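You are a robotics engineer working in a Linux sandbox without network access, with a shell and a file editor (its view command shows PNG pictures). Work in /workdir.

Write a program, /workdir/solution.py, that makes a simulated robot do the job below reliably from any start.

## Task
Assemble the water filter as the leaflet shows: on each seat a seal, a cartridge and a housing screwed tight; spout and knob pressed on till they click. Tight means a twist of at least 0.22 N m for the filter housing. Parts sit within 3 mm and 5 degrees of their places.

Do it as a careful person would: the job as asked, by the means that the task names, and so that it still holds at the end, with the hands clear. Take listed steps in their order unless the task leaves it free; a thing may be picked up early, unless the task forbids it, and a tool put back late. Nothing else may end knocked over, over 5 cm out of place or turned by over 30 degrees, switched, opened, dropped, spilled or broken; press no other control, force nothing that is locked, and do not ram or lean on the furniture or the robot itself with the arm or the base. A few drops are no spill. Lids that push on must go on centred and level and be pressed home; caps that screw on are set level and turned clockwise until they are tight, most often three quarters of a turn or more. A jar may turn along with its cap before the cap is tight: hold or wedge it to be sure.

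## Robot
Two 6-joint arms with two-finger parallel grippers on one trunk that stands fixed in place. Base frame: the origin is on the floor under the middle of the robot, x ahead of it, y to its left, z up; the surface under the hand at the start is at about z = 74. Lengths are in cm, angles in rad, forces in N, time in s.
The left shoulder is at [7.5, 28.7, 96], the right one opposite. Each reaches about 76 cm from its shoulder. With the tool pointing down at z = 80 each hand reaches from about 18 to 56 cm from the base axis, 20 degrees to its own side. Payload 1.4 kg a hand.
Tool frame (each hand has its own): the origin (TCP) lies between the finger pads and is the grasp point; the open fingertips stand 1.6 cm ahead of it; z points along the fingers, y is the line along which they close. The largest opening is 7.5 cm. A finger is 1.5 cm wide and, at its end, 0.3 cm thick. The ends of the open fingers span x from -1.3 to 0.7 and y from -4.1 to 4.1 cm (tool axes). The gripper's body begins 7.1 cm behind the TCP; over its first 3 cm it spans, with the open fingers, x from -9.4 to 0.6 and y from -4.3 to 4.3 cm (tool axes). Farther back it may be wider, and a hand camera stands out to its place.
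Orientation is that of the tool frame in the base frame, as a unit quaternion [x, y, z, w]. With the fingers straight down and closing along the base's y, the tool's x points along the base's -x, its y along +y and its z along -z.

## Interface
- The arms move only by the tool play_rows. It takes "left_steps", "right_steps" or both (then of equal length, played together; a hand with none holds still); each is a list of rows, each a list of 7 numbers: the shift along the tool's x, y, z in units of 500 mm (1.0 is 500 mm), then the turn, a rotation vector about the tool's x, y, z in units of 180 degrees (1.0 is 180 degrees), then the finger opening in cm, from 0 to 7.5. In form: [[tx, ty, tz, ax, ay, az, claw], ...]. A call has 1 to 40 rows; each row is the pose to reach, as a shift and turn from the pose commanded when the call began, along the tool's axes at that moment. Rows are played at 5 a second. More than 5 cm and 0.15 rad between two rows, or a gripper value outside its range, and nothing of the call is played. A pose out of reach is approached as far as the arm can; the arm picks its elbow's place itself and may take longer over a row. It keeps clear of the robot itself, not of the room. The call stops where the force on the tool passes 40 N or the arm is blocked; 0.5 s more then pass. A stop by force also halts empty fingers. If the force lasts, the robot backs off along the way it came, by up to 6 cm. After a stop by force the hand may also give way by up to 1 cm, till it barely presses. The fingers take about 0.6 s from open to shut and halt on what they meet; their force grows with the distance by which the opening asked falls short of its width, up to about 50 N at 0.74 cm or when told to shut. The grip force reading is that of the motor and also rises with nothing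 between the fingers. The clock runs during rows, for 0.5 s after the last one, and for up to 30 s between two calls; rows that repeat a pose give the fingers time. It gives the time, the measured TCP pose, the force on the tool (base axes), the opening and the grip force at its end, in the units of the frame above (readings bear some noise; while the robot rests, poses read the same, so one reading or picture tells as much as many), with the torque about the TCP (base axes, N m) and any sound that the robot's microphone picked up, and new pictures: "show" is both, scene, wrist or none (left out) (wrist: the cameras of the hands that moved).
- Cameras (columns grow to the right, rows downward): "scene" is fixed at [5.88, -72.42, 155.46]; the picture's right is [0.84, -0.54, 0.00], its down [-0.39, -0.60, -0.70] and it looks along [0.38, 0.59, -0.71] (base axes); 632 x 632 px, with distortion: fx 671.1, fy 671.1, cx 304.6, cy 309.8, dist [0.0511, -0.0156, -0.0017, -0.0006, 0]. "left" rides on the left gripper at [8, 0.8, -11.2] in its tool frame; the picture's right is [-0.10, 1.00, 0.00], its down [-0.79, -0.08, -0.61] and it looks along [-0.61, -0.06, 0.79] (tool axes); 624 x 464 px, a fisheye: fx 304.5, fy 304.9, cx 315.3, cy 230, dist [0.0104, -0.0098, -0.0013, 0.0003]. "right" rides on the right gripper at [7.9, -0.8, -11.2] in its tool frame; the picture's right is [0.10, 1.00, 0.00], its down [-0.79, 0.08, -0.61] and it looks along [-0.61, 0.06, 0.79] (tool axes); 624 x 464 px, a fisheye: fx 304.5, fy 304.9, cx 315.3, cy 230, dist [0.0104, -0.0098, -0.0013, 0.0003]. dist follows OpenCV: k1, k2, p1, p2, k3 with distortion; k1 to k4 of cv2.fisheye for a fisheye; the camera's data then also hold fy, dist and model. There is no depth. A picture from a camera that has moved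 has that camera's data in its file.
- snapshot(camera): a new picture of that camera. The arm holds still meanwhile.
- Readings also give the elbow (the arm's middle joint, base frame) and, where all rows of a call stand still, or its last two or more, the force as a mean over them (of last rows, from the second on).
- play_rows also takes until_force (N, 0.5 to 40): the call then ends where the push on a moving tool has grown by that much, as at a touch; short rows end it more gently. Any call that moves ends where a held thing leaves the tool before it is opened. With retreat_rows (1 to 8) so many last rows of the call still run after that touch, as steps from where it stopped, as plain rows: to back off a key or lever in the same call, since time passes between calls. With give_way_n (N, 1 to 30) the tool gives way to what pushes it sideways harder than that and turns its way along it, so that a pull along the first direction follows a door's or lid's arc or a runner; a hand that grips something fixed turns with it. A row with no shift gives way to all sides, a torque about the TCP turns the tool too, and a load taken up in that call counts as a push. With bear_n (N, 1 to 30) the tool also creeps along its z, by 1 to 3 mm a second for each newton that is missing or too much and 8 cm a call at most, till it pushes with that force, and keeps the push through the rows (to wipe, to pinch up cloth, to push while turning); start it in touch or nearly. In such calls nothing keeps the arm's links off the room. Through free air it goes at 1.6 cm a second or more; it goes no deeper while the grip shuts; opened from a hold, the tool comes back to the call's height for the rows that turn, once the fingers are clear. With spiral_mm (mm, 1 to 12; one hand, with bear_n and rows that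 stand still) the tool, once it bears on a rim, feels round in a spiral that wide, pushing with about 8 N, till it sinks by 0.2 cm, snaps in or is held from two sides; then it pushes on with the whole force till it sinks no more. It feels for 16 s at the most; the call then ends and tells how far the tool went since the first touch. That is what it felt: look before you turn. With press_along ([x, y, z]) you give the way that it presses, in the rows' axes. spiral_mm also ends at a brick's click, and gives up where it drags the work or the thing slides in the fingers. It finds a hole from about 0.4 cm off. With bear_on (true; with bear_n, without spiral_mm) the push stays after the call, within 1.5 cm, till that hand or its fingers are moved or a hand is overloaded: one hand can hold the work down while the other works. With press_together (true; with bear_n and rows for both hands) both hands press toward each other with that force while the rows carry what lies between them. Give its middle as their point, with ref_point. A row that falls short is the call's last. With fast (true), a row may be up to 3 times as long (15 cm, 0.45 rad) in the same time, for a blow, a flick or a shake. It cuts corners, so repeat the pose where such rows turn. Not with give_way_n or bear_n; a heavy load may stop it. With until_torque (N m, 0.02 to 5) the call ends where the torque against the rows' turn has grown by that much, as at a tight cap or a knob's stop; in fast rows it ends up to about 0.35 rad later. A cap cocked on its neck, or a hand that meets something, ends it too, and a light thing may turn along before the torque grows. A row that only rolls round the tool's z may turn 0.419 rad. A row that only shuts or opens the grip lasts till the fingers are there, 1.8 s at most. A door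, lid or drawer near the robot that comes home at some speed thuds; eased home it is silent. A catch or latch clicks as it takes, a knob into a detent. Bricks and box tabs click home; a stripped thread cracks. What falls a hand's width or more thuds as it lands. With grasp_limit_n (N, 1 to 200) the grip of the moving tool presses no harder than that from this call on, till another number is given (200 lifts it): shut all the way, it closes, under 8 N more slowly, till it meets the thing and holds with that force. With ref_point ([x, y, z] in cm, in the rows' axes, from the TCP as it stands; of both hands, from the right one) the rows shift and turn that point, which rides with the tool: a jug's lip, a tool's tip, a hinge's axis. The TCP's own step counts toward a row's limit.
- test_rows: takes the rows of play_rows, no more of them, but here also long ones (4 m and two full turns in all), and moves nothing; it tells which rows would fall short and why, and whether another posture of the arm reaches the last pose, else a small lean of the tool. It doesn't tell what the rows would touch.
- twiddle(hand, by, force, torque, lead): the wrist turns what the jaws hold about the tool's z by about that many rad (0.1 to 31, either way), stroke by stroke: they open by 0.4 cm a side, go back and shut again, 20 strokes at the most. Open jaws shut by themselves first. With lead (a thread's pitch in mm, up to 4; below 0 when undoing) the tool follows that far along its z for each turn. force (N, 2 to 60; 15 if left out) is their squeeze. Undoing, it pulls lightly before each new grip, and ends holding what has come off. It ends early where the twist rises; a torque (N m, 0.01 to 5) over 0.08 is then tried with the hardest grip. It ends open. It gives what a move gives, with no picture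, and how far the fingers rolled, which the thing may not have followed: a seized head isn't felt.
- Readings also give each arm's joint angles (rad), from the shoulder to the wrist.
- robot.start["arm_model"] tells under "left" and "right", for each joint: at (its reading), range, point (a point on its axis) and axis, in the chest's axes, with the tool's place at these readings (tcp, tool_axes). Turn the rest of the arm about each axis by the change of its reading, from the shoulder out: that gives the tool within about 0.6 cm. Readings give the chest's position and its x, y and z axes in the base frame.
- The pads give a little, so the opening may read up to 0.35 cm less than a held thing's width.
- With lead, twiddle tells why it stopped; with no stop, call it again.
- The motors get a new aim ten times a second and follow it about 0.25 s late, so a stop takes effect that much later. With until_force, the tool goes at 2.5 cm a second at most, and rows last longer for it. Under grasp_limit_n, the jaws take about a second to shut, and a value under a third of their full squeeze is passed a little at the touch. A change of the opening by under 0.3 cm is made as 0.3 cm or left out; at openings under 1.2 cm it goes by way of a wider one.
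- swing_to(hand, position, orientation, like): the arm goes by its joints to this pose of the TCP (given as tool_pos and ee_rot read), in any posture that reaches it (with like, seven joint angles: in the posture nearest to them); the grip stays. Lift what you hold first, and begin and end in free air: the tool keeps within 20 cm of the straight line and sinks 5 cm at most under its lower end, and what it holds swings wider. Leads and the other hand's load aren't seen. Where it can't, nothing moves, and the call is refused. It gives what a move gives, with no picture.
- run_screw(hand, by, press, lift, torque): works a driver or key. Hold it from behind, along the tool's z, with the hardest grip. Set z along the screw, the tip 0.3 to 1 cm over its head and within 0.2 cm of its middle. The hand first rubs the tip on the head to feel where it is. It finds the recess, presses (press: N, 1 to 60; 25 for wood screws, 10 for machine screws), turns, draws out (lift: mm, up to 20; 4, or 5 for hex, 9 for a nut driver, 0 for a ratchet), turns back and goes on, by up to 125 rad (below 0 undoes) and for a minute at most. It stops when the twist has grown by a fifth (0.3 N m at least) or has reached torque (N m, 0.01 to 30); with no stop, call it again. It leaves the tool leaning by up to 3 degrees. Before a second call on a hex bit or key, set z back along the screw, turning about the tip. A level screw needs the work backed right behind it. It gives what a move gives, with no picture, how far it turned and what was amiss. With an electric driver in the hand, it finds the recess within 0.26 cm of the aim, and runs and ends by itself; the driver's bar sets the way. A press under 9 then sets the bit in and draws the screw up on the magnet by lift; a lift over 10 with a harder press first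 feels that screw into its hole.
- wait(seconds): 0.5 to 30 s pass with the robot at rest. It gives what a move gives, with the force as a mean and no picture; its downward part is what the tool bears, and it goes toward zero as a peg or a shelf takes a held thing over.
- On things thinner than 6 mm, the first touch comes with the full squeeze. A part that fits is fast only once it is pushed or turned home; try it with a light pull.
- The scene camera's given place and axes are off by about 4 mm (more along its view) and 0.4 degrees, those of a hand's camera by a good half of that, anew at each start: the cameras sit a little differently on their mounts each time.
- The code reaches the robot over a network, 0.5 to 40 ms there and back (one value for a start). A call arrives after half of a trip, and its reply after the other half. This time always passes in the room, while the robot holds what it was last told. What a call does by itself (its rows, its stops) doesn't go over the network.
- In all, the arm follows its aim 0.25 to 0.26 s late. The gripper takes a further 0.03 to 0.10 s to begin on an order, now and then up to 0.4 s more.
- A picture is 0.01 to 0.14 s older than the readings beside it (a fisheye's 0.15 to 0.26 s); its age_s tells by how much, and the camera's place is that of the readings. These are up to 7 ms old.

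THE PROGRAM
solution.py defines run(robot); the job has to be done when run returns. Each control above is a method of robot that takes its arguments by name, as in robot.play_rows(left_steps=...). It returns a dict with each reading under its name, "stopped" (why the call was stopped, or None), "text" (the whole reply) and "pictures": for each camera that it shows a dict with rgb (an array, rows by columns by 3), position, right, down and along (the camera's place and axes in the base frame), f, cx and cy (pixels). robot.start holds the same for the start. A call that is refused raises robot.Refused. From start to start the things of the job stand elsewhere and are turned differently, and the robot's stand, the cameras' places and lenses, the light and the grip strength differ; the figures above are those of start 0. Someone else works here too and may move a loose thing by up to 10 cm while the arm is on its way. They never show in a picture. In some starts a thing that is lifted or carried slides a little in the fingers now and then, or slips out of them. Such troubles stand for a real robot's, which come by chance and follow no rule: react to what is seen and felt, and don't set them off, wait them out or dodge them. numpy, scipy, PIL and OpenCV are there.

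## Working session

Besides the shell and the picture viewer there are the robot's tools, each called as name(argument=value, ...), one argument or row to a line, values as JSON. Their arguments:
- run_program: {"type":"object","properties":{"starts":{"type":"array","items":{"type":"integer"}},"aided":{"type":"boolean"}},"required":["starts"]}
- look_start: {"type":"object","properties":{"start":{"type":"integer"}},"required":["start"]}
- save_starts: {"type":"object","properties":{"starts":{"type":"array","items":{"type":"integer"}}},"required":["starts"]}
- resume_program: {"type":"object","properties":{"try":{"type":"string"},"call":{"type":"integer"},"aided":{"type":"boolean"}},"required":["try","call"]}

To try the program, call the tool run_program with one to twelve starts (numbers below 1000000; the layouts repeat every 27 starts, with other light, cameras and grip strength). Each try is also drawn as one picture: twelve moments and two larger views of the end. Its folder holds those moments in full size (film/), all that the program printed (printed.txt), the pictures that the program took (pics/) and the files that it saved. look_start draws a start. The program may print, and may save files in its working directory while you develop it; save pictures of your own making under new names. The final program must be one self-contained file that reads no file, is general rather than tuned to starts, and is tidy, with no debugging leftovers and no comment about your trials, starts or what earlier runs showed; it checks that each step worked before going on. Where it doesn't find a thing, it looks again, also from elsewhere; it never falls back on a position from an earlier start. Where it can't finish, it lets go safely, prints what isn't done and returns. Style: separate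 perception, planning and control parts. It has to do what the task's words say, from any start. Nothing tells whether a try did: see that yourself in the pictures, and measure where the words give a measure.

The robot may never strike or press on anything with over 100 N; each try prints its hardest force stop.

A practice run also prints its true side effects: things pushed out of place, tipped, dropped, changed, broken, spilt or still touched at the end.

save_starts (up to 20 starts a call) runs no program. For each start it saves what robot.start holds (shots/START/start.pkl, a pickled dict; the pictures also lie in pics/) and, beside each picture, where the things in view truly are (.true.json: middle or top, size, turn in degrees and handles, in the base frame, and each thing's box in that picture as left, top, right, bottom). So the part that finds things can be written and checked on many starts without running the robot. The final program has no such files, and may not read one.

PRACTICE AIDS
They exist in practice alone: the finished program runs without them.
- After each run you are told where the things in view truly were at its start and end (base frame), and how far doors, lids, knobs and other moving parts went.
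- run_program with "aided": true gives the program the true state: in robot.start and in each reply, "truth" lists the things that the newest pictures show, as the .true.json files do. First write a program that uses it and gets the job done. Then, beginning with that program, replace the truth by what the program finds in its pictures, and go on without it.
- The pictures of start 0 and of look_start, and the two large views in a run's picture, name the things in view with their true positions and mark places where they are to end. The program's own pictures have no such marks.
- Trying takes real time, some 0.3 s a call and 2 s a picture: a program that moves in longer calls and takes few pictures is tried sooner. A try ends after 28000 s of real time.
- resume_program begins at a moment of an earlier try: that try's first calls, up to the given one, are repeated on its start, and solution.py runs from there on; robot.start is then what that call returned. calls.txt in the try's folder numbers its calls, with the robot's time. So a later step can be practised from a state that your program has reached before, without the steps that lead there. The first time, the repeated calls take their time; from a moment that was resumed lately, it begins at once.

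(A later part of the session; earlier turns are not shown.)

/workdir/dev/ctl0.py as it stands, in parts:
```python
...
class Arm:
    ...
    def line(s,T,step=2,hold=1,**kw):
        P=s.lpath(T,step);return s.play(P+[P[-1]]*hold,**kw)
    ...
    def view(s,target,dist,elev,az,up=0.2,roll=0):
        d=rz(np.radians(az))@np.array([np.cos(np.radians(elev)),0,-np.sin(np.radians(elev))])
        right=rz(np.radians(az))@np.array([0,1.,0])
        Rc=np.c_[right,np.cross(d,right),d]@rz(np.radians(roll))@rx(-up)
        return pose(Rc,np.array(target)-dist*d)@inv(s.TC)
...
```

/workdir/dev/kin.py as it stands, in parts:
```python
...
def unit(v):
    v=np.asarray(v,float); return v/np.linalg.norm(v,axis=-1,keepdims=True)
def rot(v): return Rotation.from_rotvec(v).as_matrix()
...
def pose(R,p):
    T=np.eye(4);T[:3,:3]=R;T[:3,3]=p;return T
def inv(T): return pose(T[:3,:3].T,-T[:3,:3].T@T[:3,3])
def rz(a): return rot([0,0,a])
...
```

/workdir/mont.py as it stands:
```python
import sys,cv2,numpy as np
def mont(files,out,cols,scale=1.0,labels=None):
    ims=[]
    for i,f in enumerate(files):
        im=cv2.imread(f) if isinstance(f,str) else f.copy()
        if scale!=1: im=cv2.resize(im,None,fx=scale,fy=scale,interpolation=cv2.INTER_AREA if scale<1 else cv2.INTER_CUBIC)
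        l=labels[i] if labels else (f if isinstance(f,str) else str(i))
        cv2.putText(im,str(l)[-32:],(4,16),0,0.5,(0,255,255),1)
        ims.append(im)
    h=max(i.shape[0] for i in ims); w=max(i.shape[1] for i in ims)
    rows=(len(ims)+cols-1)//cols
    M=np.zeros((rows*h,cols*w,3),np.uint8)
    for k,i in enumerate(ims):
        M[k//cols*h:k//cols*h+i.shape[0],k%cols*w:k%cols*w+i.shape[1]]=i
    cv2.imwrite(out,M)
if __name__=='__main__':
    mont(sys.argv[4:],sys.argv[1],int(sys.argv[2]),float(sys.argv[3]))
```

View /workdir/runs/004_start21/film.png

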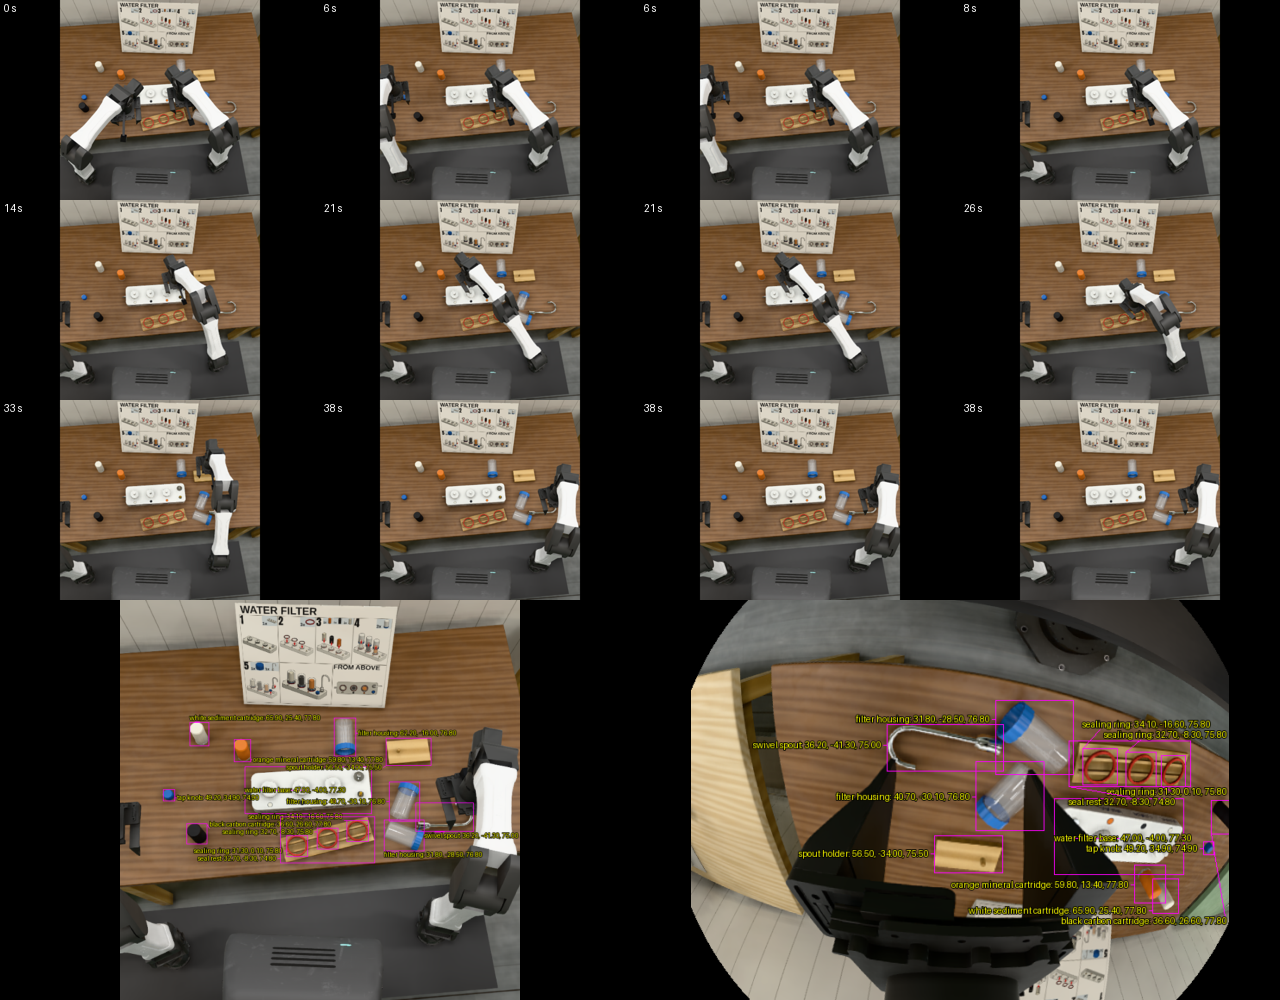

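```bash
cd /workdir; P=runs/004_start21/pics; python3 mont.py v/a.png 3 1 $P/{006,007,008,011,012,013,015,016,017}_right.png;  python3 mont.py v/b.png 3 1 $P/{019,020,021,023}_right.png $P/00{2,3}_left.png
```

```text
(no output)
```

View /workdir/v/a.png

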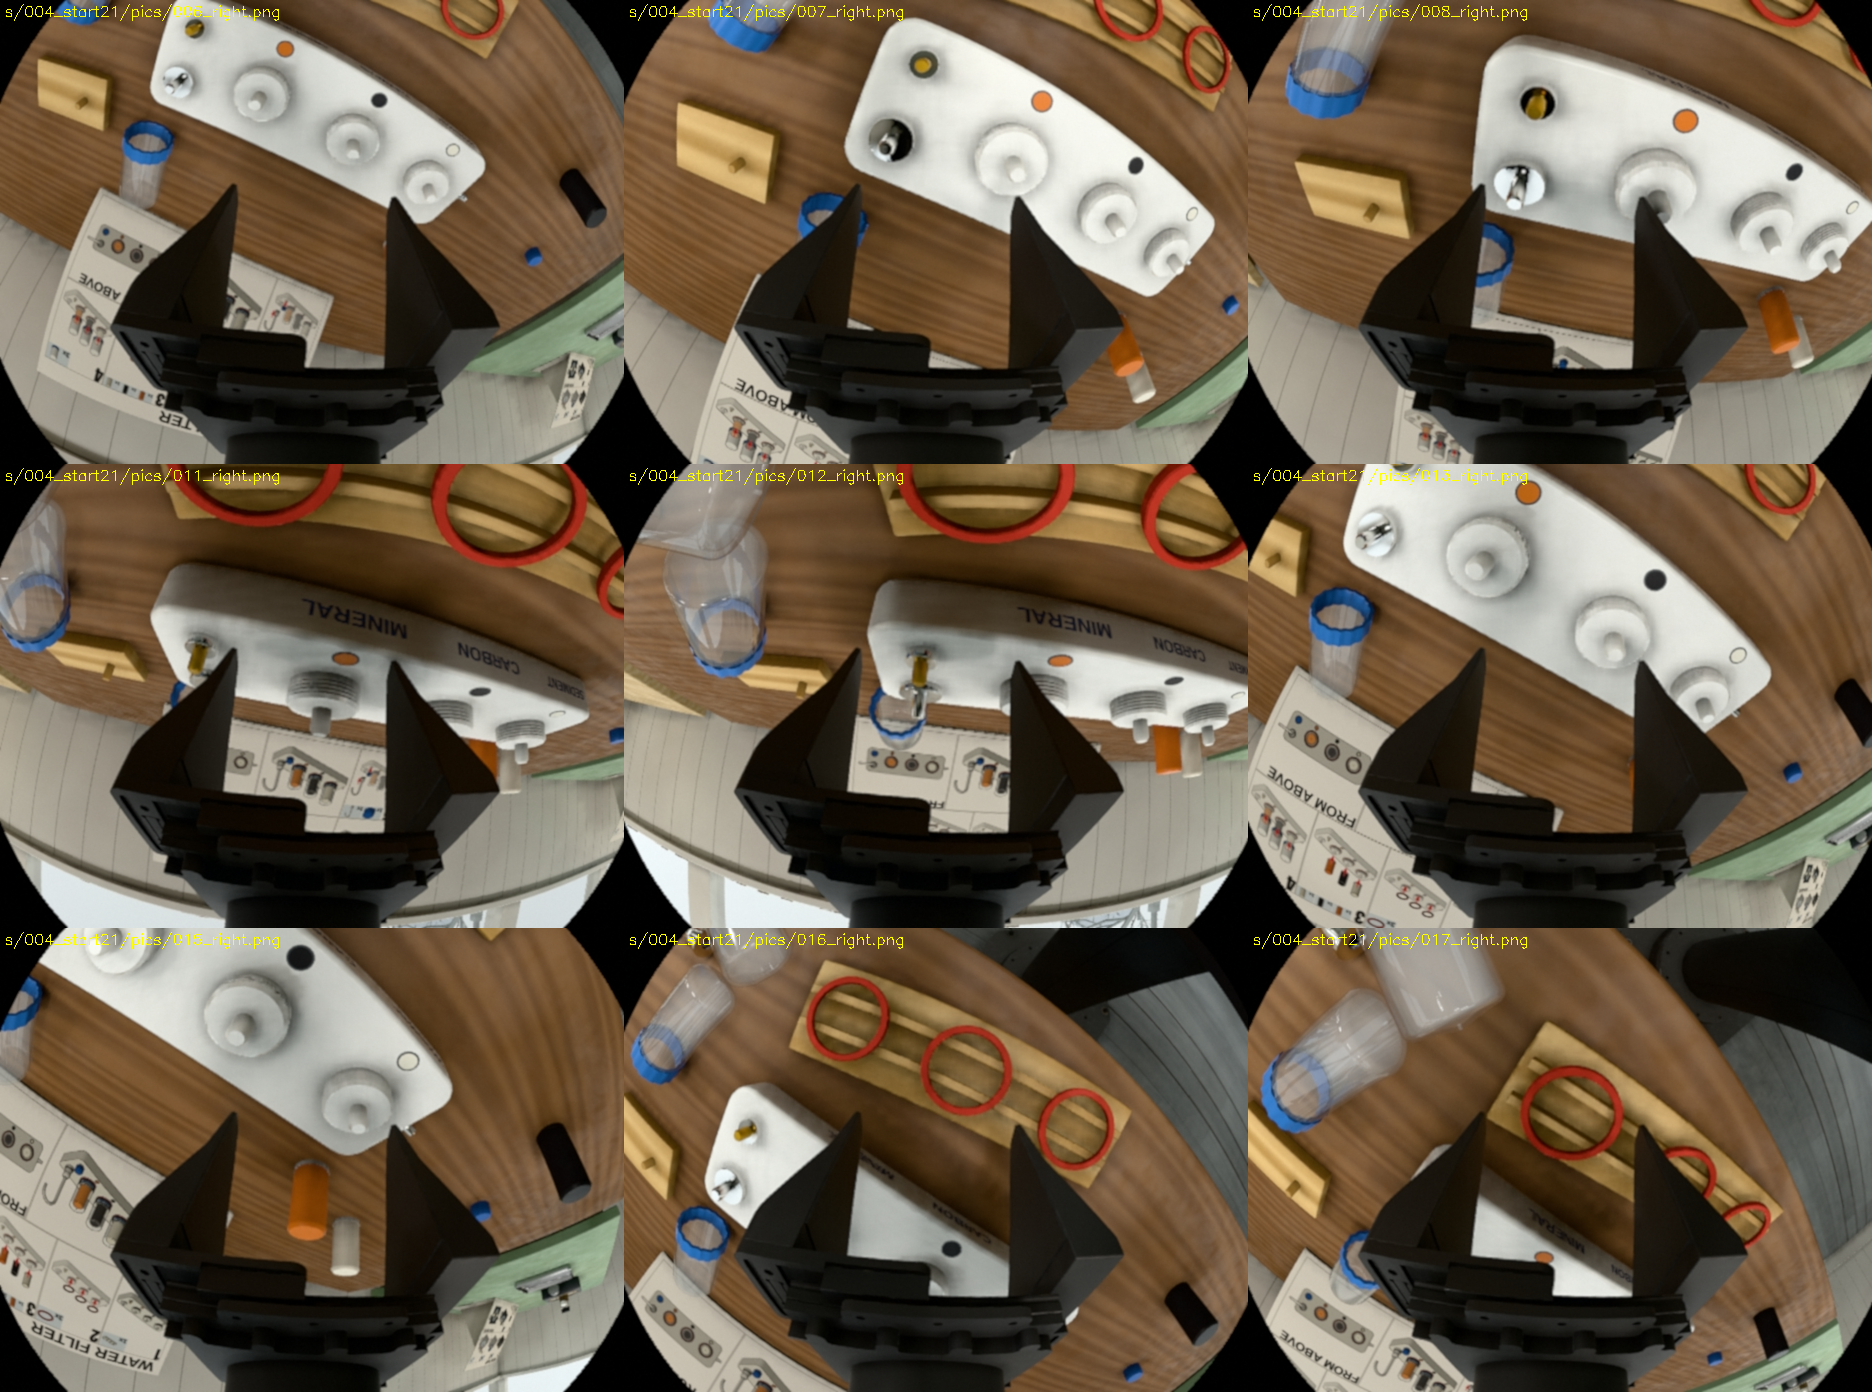

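View /workdir/v/b.png

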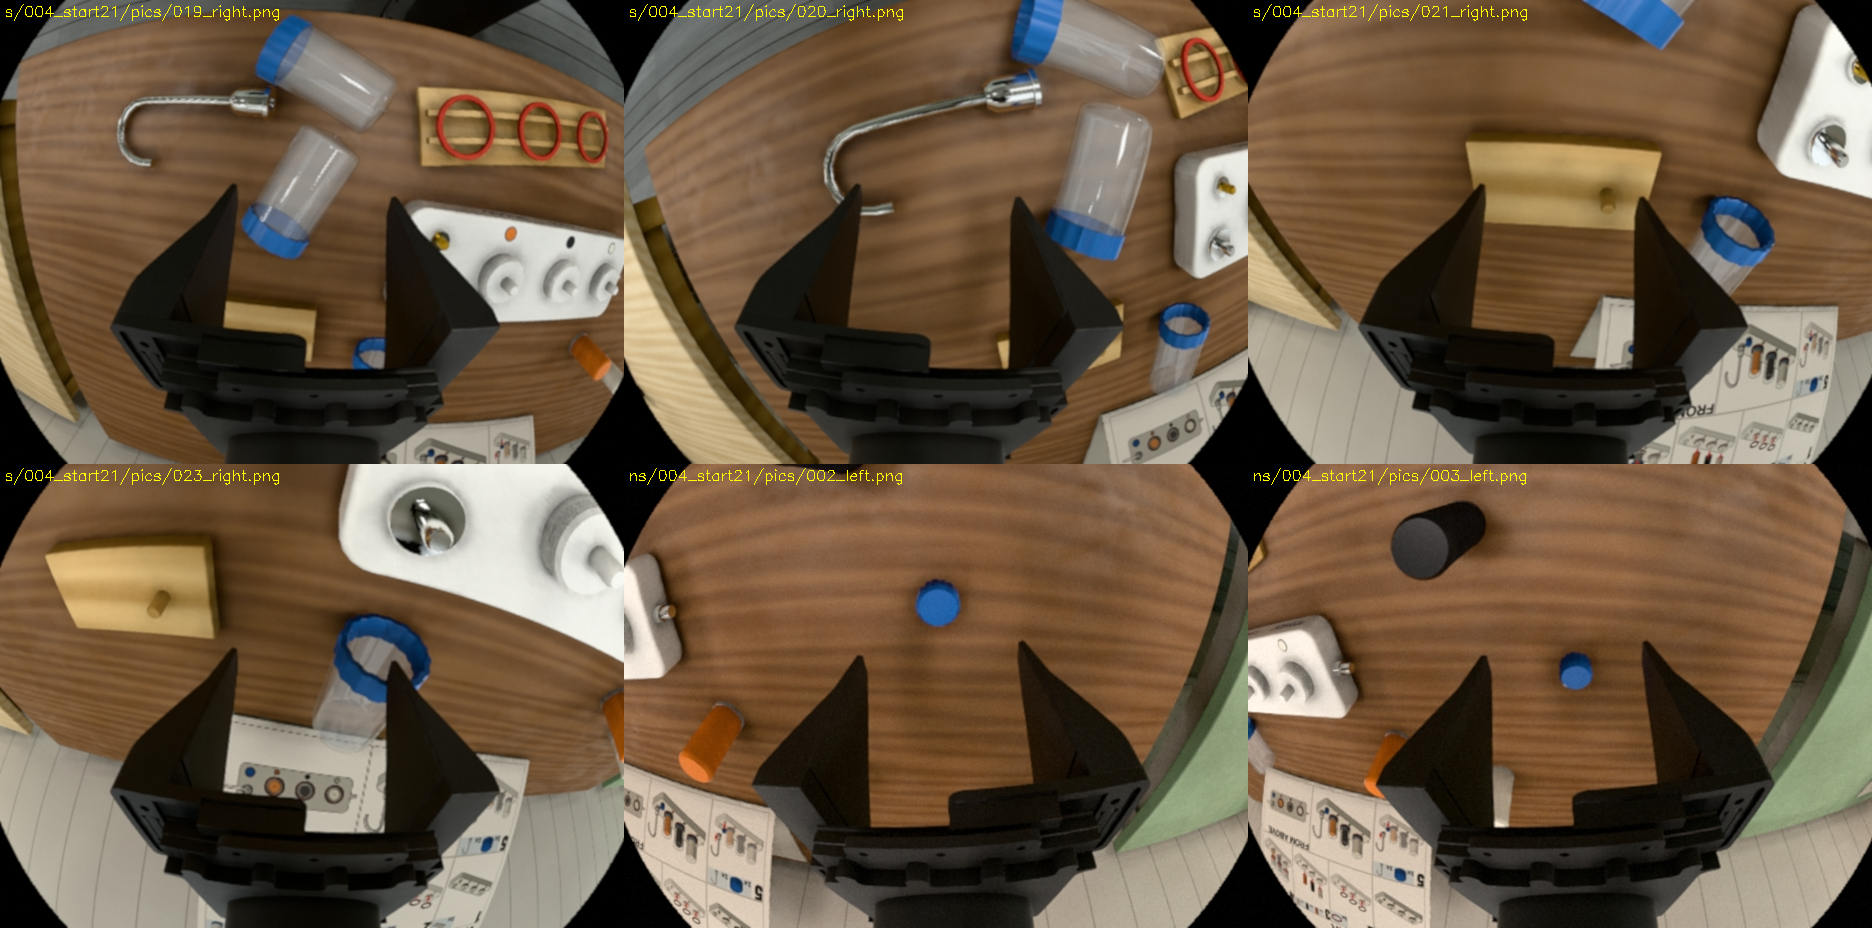

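```bash
cd /workdir; python3 - <<'E'
import cv2,numpy as np
from mont import mont
P='runs/004_start21/pics/'
def crop(n,x,y,w=156,h=116,s=4): return cv2.resize(cv2.imread(P+n+'.png')[y:y+h,x:x+w][::-1,::-1],None,fx=s,fy=s,interpolation=cv2.INTER_CUBIC)
mont([crop('011_right',245,170),crop('012_right',230,150),crop('008_right',220,95),crop('020_right',310,40),crop('023_right',315,135),crop('002_left',240,80)],'v/a.png',3)
mont([f'shots/{s}/pics/000_{c}.png' for s in (26,8,9,14,5,31,33,36,37,38) for c in ('left','right')],'v/b.png',5,0.6)
E
```

```text
(no output)
```

View /workdir/v/a.png

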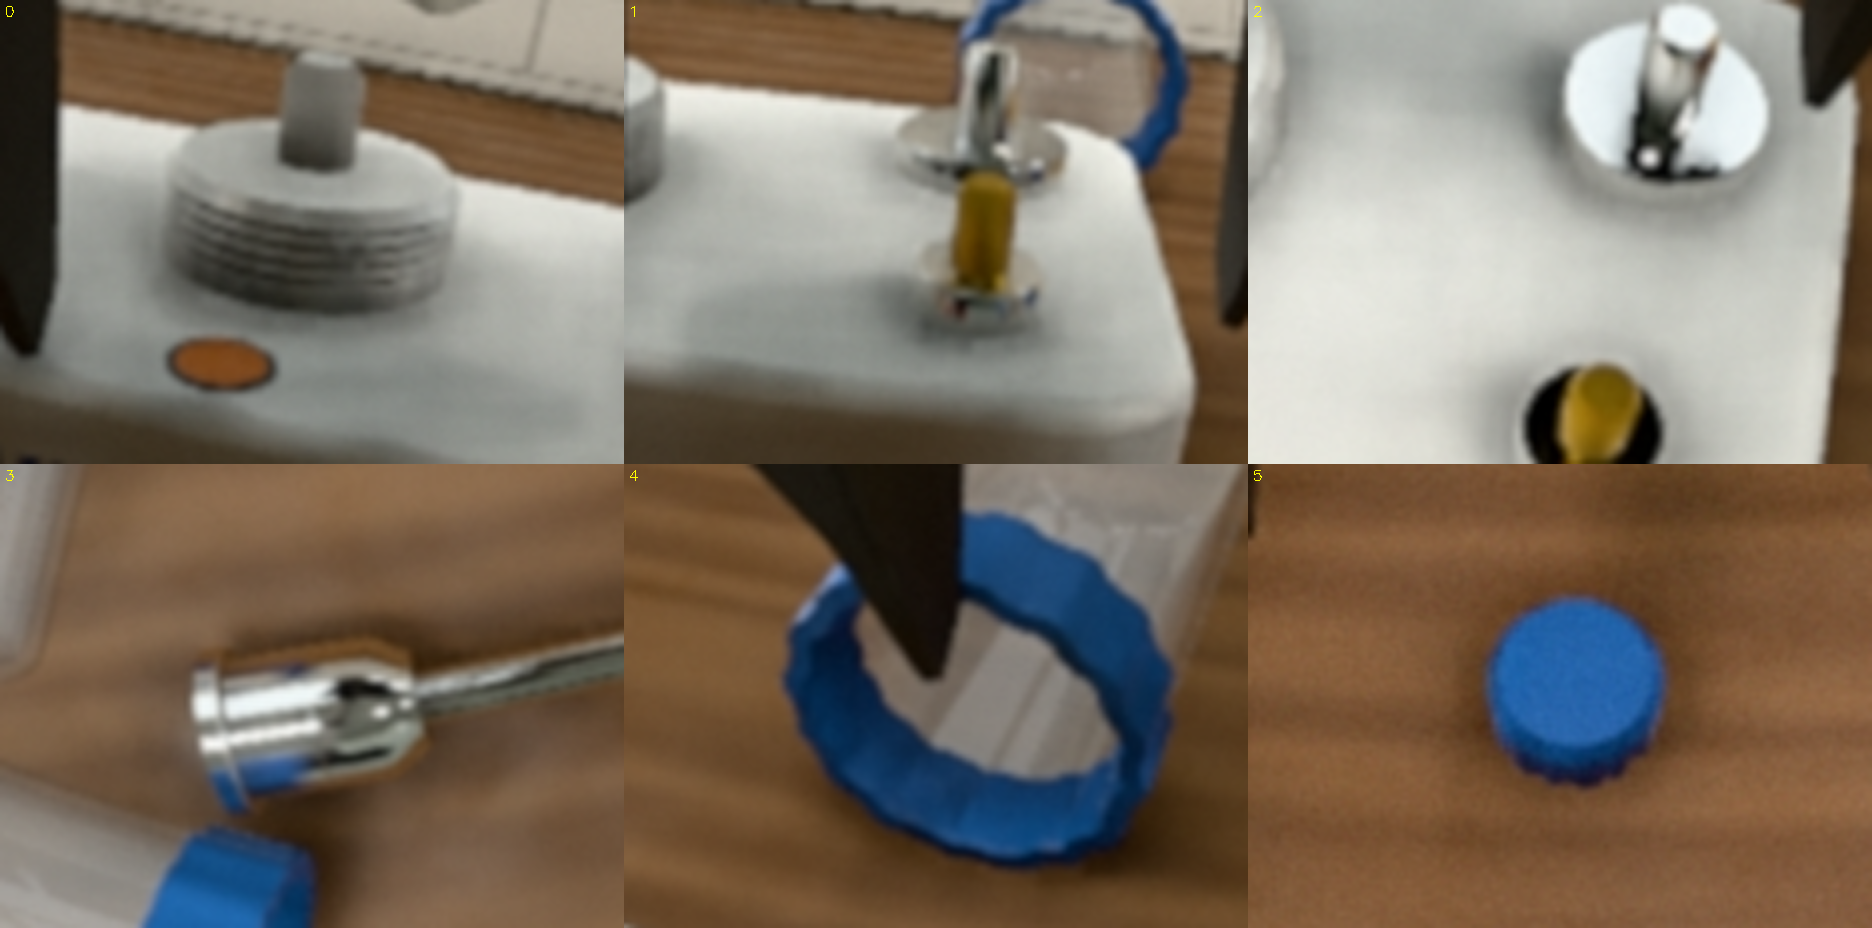

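View /workdir/v/b.png

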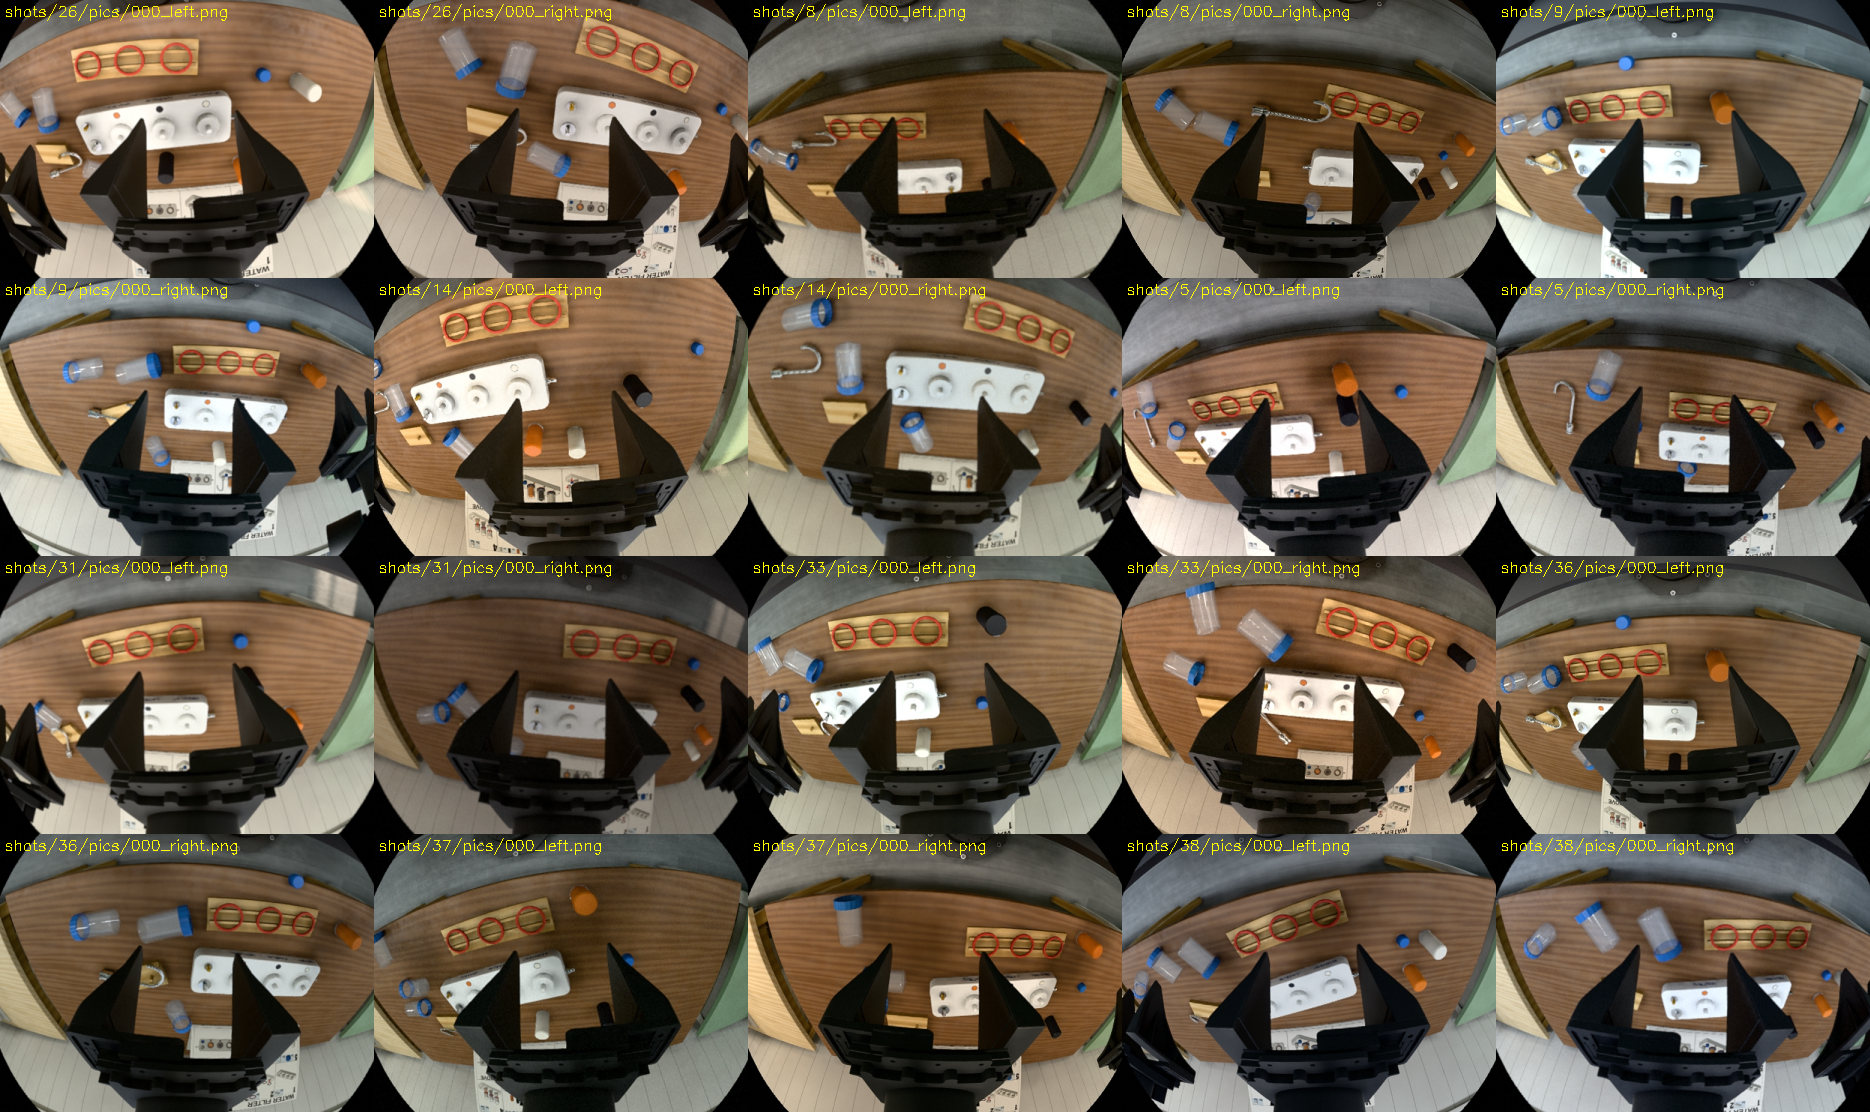

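```bash
cd /workdir; cat > dev/io0.py <<'E'
import json,cv2,numpy as np,pickle,glob
def load(path):
    p=json.load(open(path+'.json'))
    for k in ('position','right','down','along','dist'): p[k]=np.array(p[k],float)
    p['rgb']=cv2.imread(path+'.png')[:,:,::-1].copy(); return p
E
cat > dev/ba0.py <<'E'
from kin import *
from io0 import *
from scipy.optimize import least_squares
np.set_printoptions(precision=3,suppress=True,linewidth=200)
def proj(p,P):
    r=np.hypot(P[:,0],P[:,1]);th=np.arctan2(r,P[:,2]);k=p['dist'];t2=th*th
    s=th*(1+t2*(k[0]+t2*(k[1]+t2*(k[2]+t2*k[3]))))/r
    return np.c_[p['cx']+p['f']*s*P[:,0],p['cy']+p['fy']*s*P[:,1]]
O={'007':dict(stem=(299,65),o=(418,101),b=(512,165),w=(568,214),p3=(394,174),p2=(496,226),p1=(557,265),stub=(257,147)),
'006':dict(stem=(193,30),o=(285,49),b=(379,100),w=(453,150),p3=(254,105),p2=(353,148),p1=(428,191),stub=(170,85)),
'008':dict(stem=(286,111),o=(438,121),b=(546,172),w=(605,207),p2=(528,246),p1=(586,265),stub=(267,203)),
'011':dict(stem=(196,209),o=(345,195),b=(480,228),w=(558,249),p3=(320,268),p1=(521,297)),
'012':dict(stem=(295,218),stub=(294,252),o=(436,197),b=(550,217),w=(612,233),p2=(517,276),p1=(584,279)),
'013':dict(stub=(114,75),o=(280,29),b=(407,116),w=(490,192),p3=(228,105),p2=(367,188),p1=(459,250)),
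'015':dict(b=(301,30),w=(408,133),p2=(237,105),p1=(359,189))}
B=pose(rz(np.radians(-91)),[47,-4,74])
def pts(g):
    d=dict(stem=g[0:3],stub=g[3:6])
    for i in range(3):
        d['p%d'%(i+1)]=[g[6]+(i-1)*g[7],g[8],6.7]; d['wbo'[i]]=[g[6]+(i-1)*g[7],g[9],g[10]]
    return d
g0=np.array([14,-2.5,5.5,14,2.5,6,-2,8.5,0.5,-4,3.5])
pics={k:load('../runs/004_start21/pics/%s_right'%k) for k in O}
def res(x):
    g=x[:11];d=pts(g);r=[]
    for i,k in enumerate(O):
        p=pics[k];C=pose(np.c_[p['right'],p['down'],p['along']],p['position']);e=x[11+6*i:17+6*i]
        C=pose(rot(e[:3])@C[:3,:3],C[:3,3]+e[3:]);M=inv(C)@B
        P=np.array([d[n] for n in O[k]])@M[:3,:3].T+M[:3,3]
        r+=list((proj(p,P)-np.array(list(O[k].values()))).ravel())+list(e[:3]/.05)+list(e[3:]/1)
    return np.array(r)
s=least_squares(res,np.r_[g0,np.zeros(6*len(O))]);print(s.x[:11],s.cost)
e=s.x[11:].reshape(-1,6);print(np.c_[np.degrees(e[:,:3]),e[:,3:]])
E
cd dev; python3 ba0.py
```

```text
[13.612 -3.33   5.63  13.742  1.854  6.063 -2.674  8.951 -0.206 -4.321  3.843] 77.39711460614666
[[-2.683  2.22   3.126  0.318  0.264  0.21 ]
 [-4.564 -1.706  3.009 -0.954 -0.18   0.225]
 [-3.138  0.679  3.286  0.736  0.516  0.392]
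 [-5.995  2.98   1.999  0.602 -0.276 -0.012]
 [-5.873  3.13   2.56   0.382 -0.038 -0.048]
 [-5.375  0.039  2.897 -0.269  0.033  0.166]
 [-4.663 -4.952  2.32  -0.816 -0.32  -0.369]]
```

```bash
cd /workdir; cat > dev/vis0.py <<'E'
import cv2
from kin import *
def apply(T,P): return P@T[:3,:3].T+T[:3,3]
class View:
    def __init__(s,p):
        s.p=p;s.img=p['rgb'].astype(np.float32);s.T=pose(np.c_[p['right'],p['down'],p['along']],p['position'])
        u,_,v=np.linalg.svd(s.T[:3,:3]);s.T[:3,:3]=u@v
        s.f=p['f']
    def project(s,P):
        p=s.p;k=p['dist'];x,y,z=P[...,0],P[...,1],P[...,2]
        if p['model']=='fisheye':
            r=np.hypot(x,y)+1e-9;th=np.arctan2(r,z);t2=th*th
            g=th*(1+t2*(k[0]+t2*(k[1]+t2*(k[2]+t2*k[3]))))/r;x,y=x*g,y*g
        else:
            x,y=x/z,y/z;r2=x*x+y*y;g=1+r2*(k[0]+r2*(k[1]+r2*k[4]))
            x,y=x*g+2*k[2]*x*y+k[3]*(r2+2*x*x),y*g+k[2]*(r2+2*y*y)+2*k[3]*x*y
        return np.stack([p['cx']+p['f']*x,p['cy']+p['fy']*y],-1)
    def rays(s,uv):
        p=s.p;K=np.array([[p['f'],0,p['cx']],[0,p['fy'],p['cy']],[0,0,1]]);uv=np.asarray(uv,float).reshape(-1,1,2)
        n=(cv2.fisheye.undistortPoints(uv,K,p['dist']) if p['model']=='fisheye' else cv2.undistortPoints(uv,K,p['dist']))[:,0]
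        return unit(np.c_[n,np.ones(len(n))])
    def sample(s,uv,img=None):
        uv=uv.astype(np.float32)
        return cv2.remap(s.img if img is None else img,uv[...,0],uv[...,1],cv2.INTER_LINEAR)
def ortho(view,T,x0,x1,y0,y1,z,res=.025):
    X,Y=np.meshgrid(np.arange(x0,x1,res),np.arange(y1,y0,-res))
    return view.sample(view.project(apply(T,np.stack([X,Y,X*0+z],-1))))
E
cd dev; cat >> ba0.py <<'E'
from vis0 import *
r=res(s.x);i0=0
ims=[]
for i,k in enumerate(O):
    n=len(O[k]);print(k,list(O[k]),r[i0:i0+2*n].round(1));i0+=2*n+6
    v=View(pics[k]);C=pose(rot(e[i,:3])@v.T[:3,:3],v.T[:3,3]+e[i,3:])
    im=ortho(v,inv(C)@B,-19,19,-8,8,s.x[10],.04).astype(np.uint8)[:,:,::-1].copy()
    for x in range(-18,19,2): cv2.line(im,(int((x+19)/.04),0),(int((x+19)/.04),10),(0,255,0))
    ims.append(im)
import sys;sys.path.insert(0,'..')
from mont import mont
mont(ims[:6],'../v/a.png',2)
E
python3 ba0.py
```

```text
[13.612 -3.33   5.63  13.742  1.854  6.063 -2.674  8.951 -0.206 -4.321  3.843] 77.39711460614666
[[-2.683  2.22   3.126  0.318  0.264  0.21 ]
 [-4.564 -1.706  3.009 -0.954 -0.18   0.225]
 [-3.138  0.679  3.286  0.736  0.516  0.392]
 [-5.995  2.98   1.999  0.602 -0.276 -0.012]
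 [-5.873  3.13   2.56   0.382 -0.038 -0.048]
 [-5.375  0.039  2.897 -0.269  0.033  0.166]
 [-4.663 -4.952  2.32  -0.816 -0.32  -0.369]]
007 ['stem', 'o', 'b', 'w', 'p3', 'p2', 'p1', 'stub'] [-1.3 -1.3 -0.9 -0.2  0.4 -0.2  0.1 -2.1 -0.5 -0.6  0.7  3.  -1.4  0.6  2.7  0.7]
006 ['stem', 'o', 'b', 'w', 'p3', 'p2', 'p1', 'stub'] [-2.4  0.3 -0.2 -0.6 -0.5 -0.6 -1.9 -1.5  2.6 -2.4 -0.   2.1  0.8  2.2  1.4  0.6]
008 ['stem', 'o', 'b', 'w', 'p2', 'p1', 'stub'] [ 1.6  0.8 -0.3  0.2  1.1  0.  -0.7 -0.4 -1.1 -0.   1.5 -0.3 -1.9 -0.6]
011 ['stem', 'o', 'b', 'w', 'p3', 'p1'] [-0.4 -0.8  0.2  1.1 -0.2  0.4 -1.2  0.7 -0.1 -0.2  1.9 -1.6]
012 ['stem', 'stub', 'o', 'b', 'w', 'p2', 'p1'] [ 1.4 -0.1 -1.7  0.3 -0.4  0.  -0.8  1.3  1.1  0.   0.2 -1.4  0.3 -0.3]
013 ['stub', 'o', 'b', 'w', 'p3', 'p2', 'p1'] [-0.2  0.3 -0.7 -0.3  0.3  0.8  0.  -0.3  0.8 -0.2  0.  -0.5 -0.3  0.3]
015 ['b', 'w', 'p2', 'p1'] [-0.7 -0.9  0.  -2.   1.9  0.4 -1.4  2.4]
```

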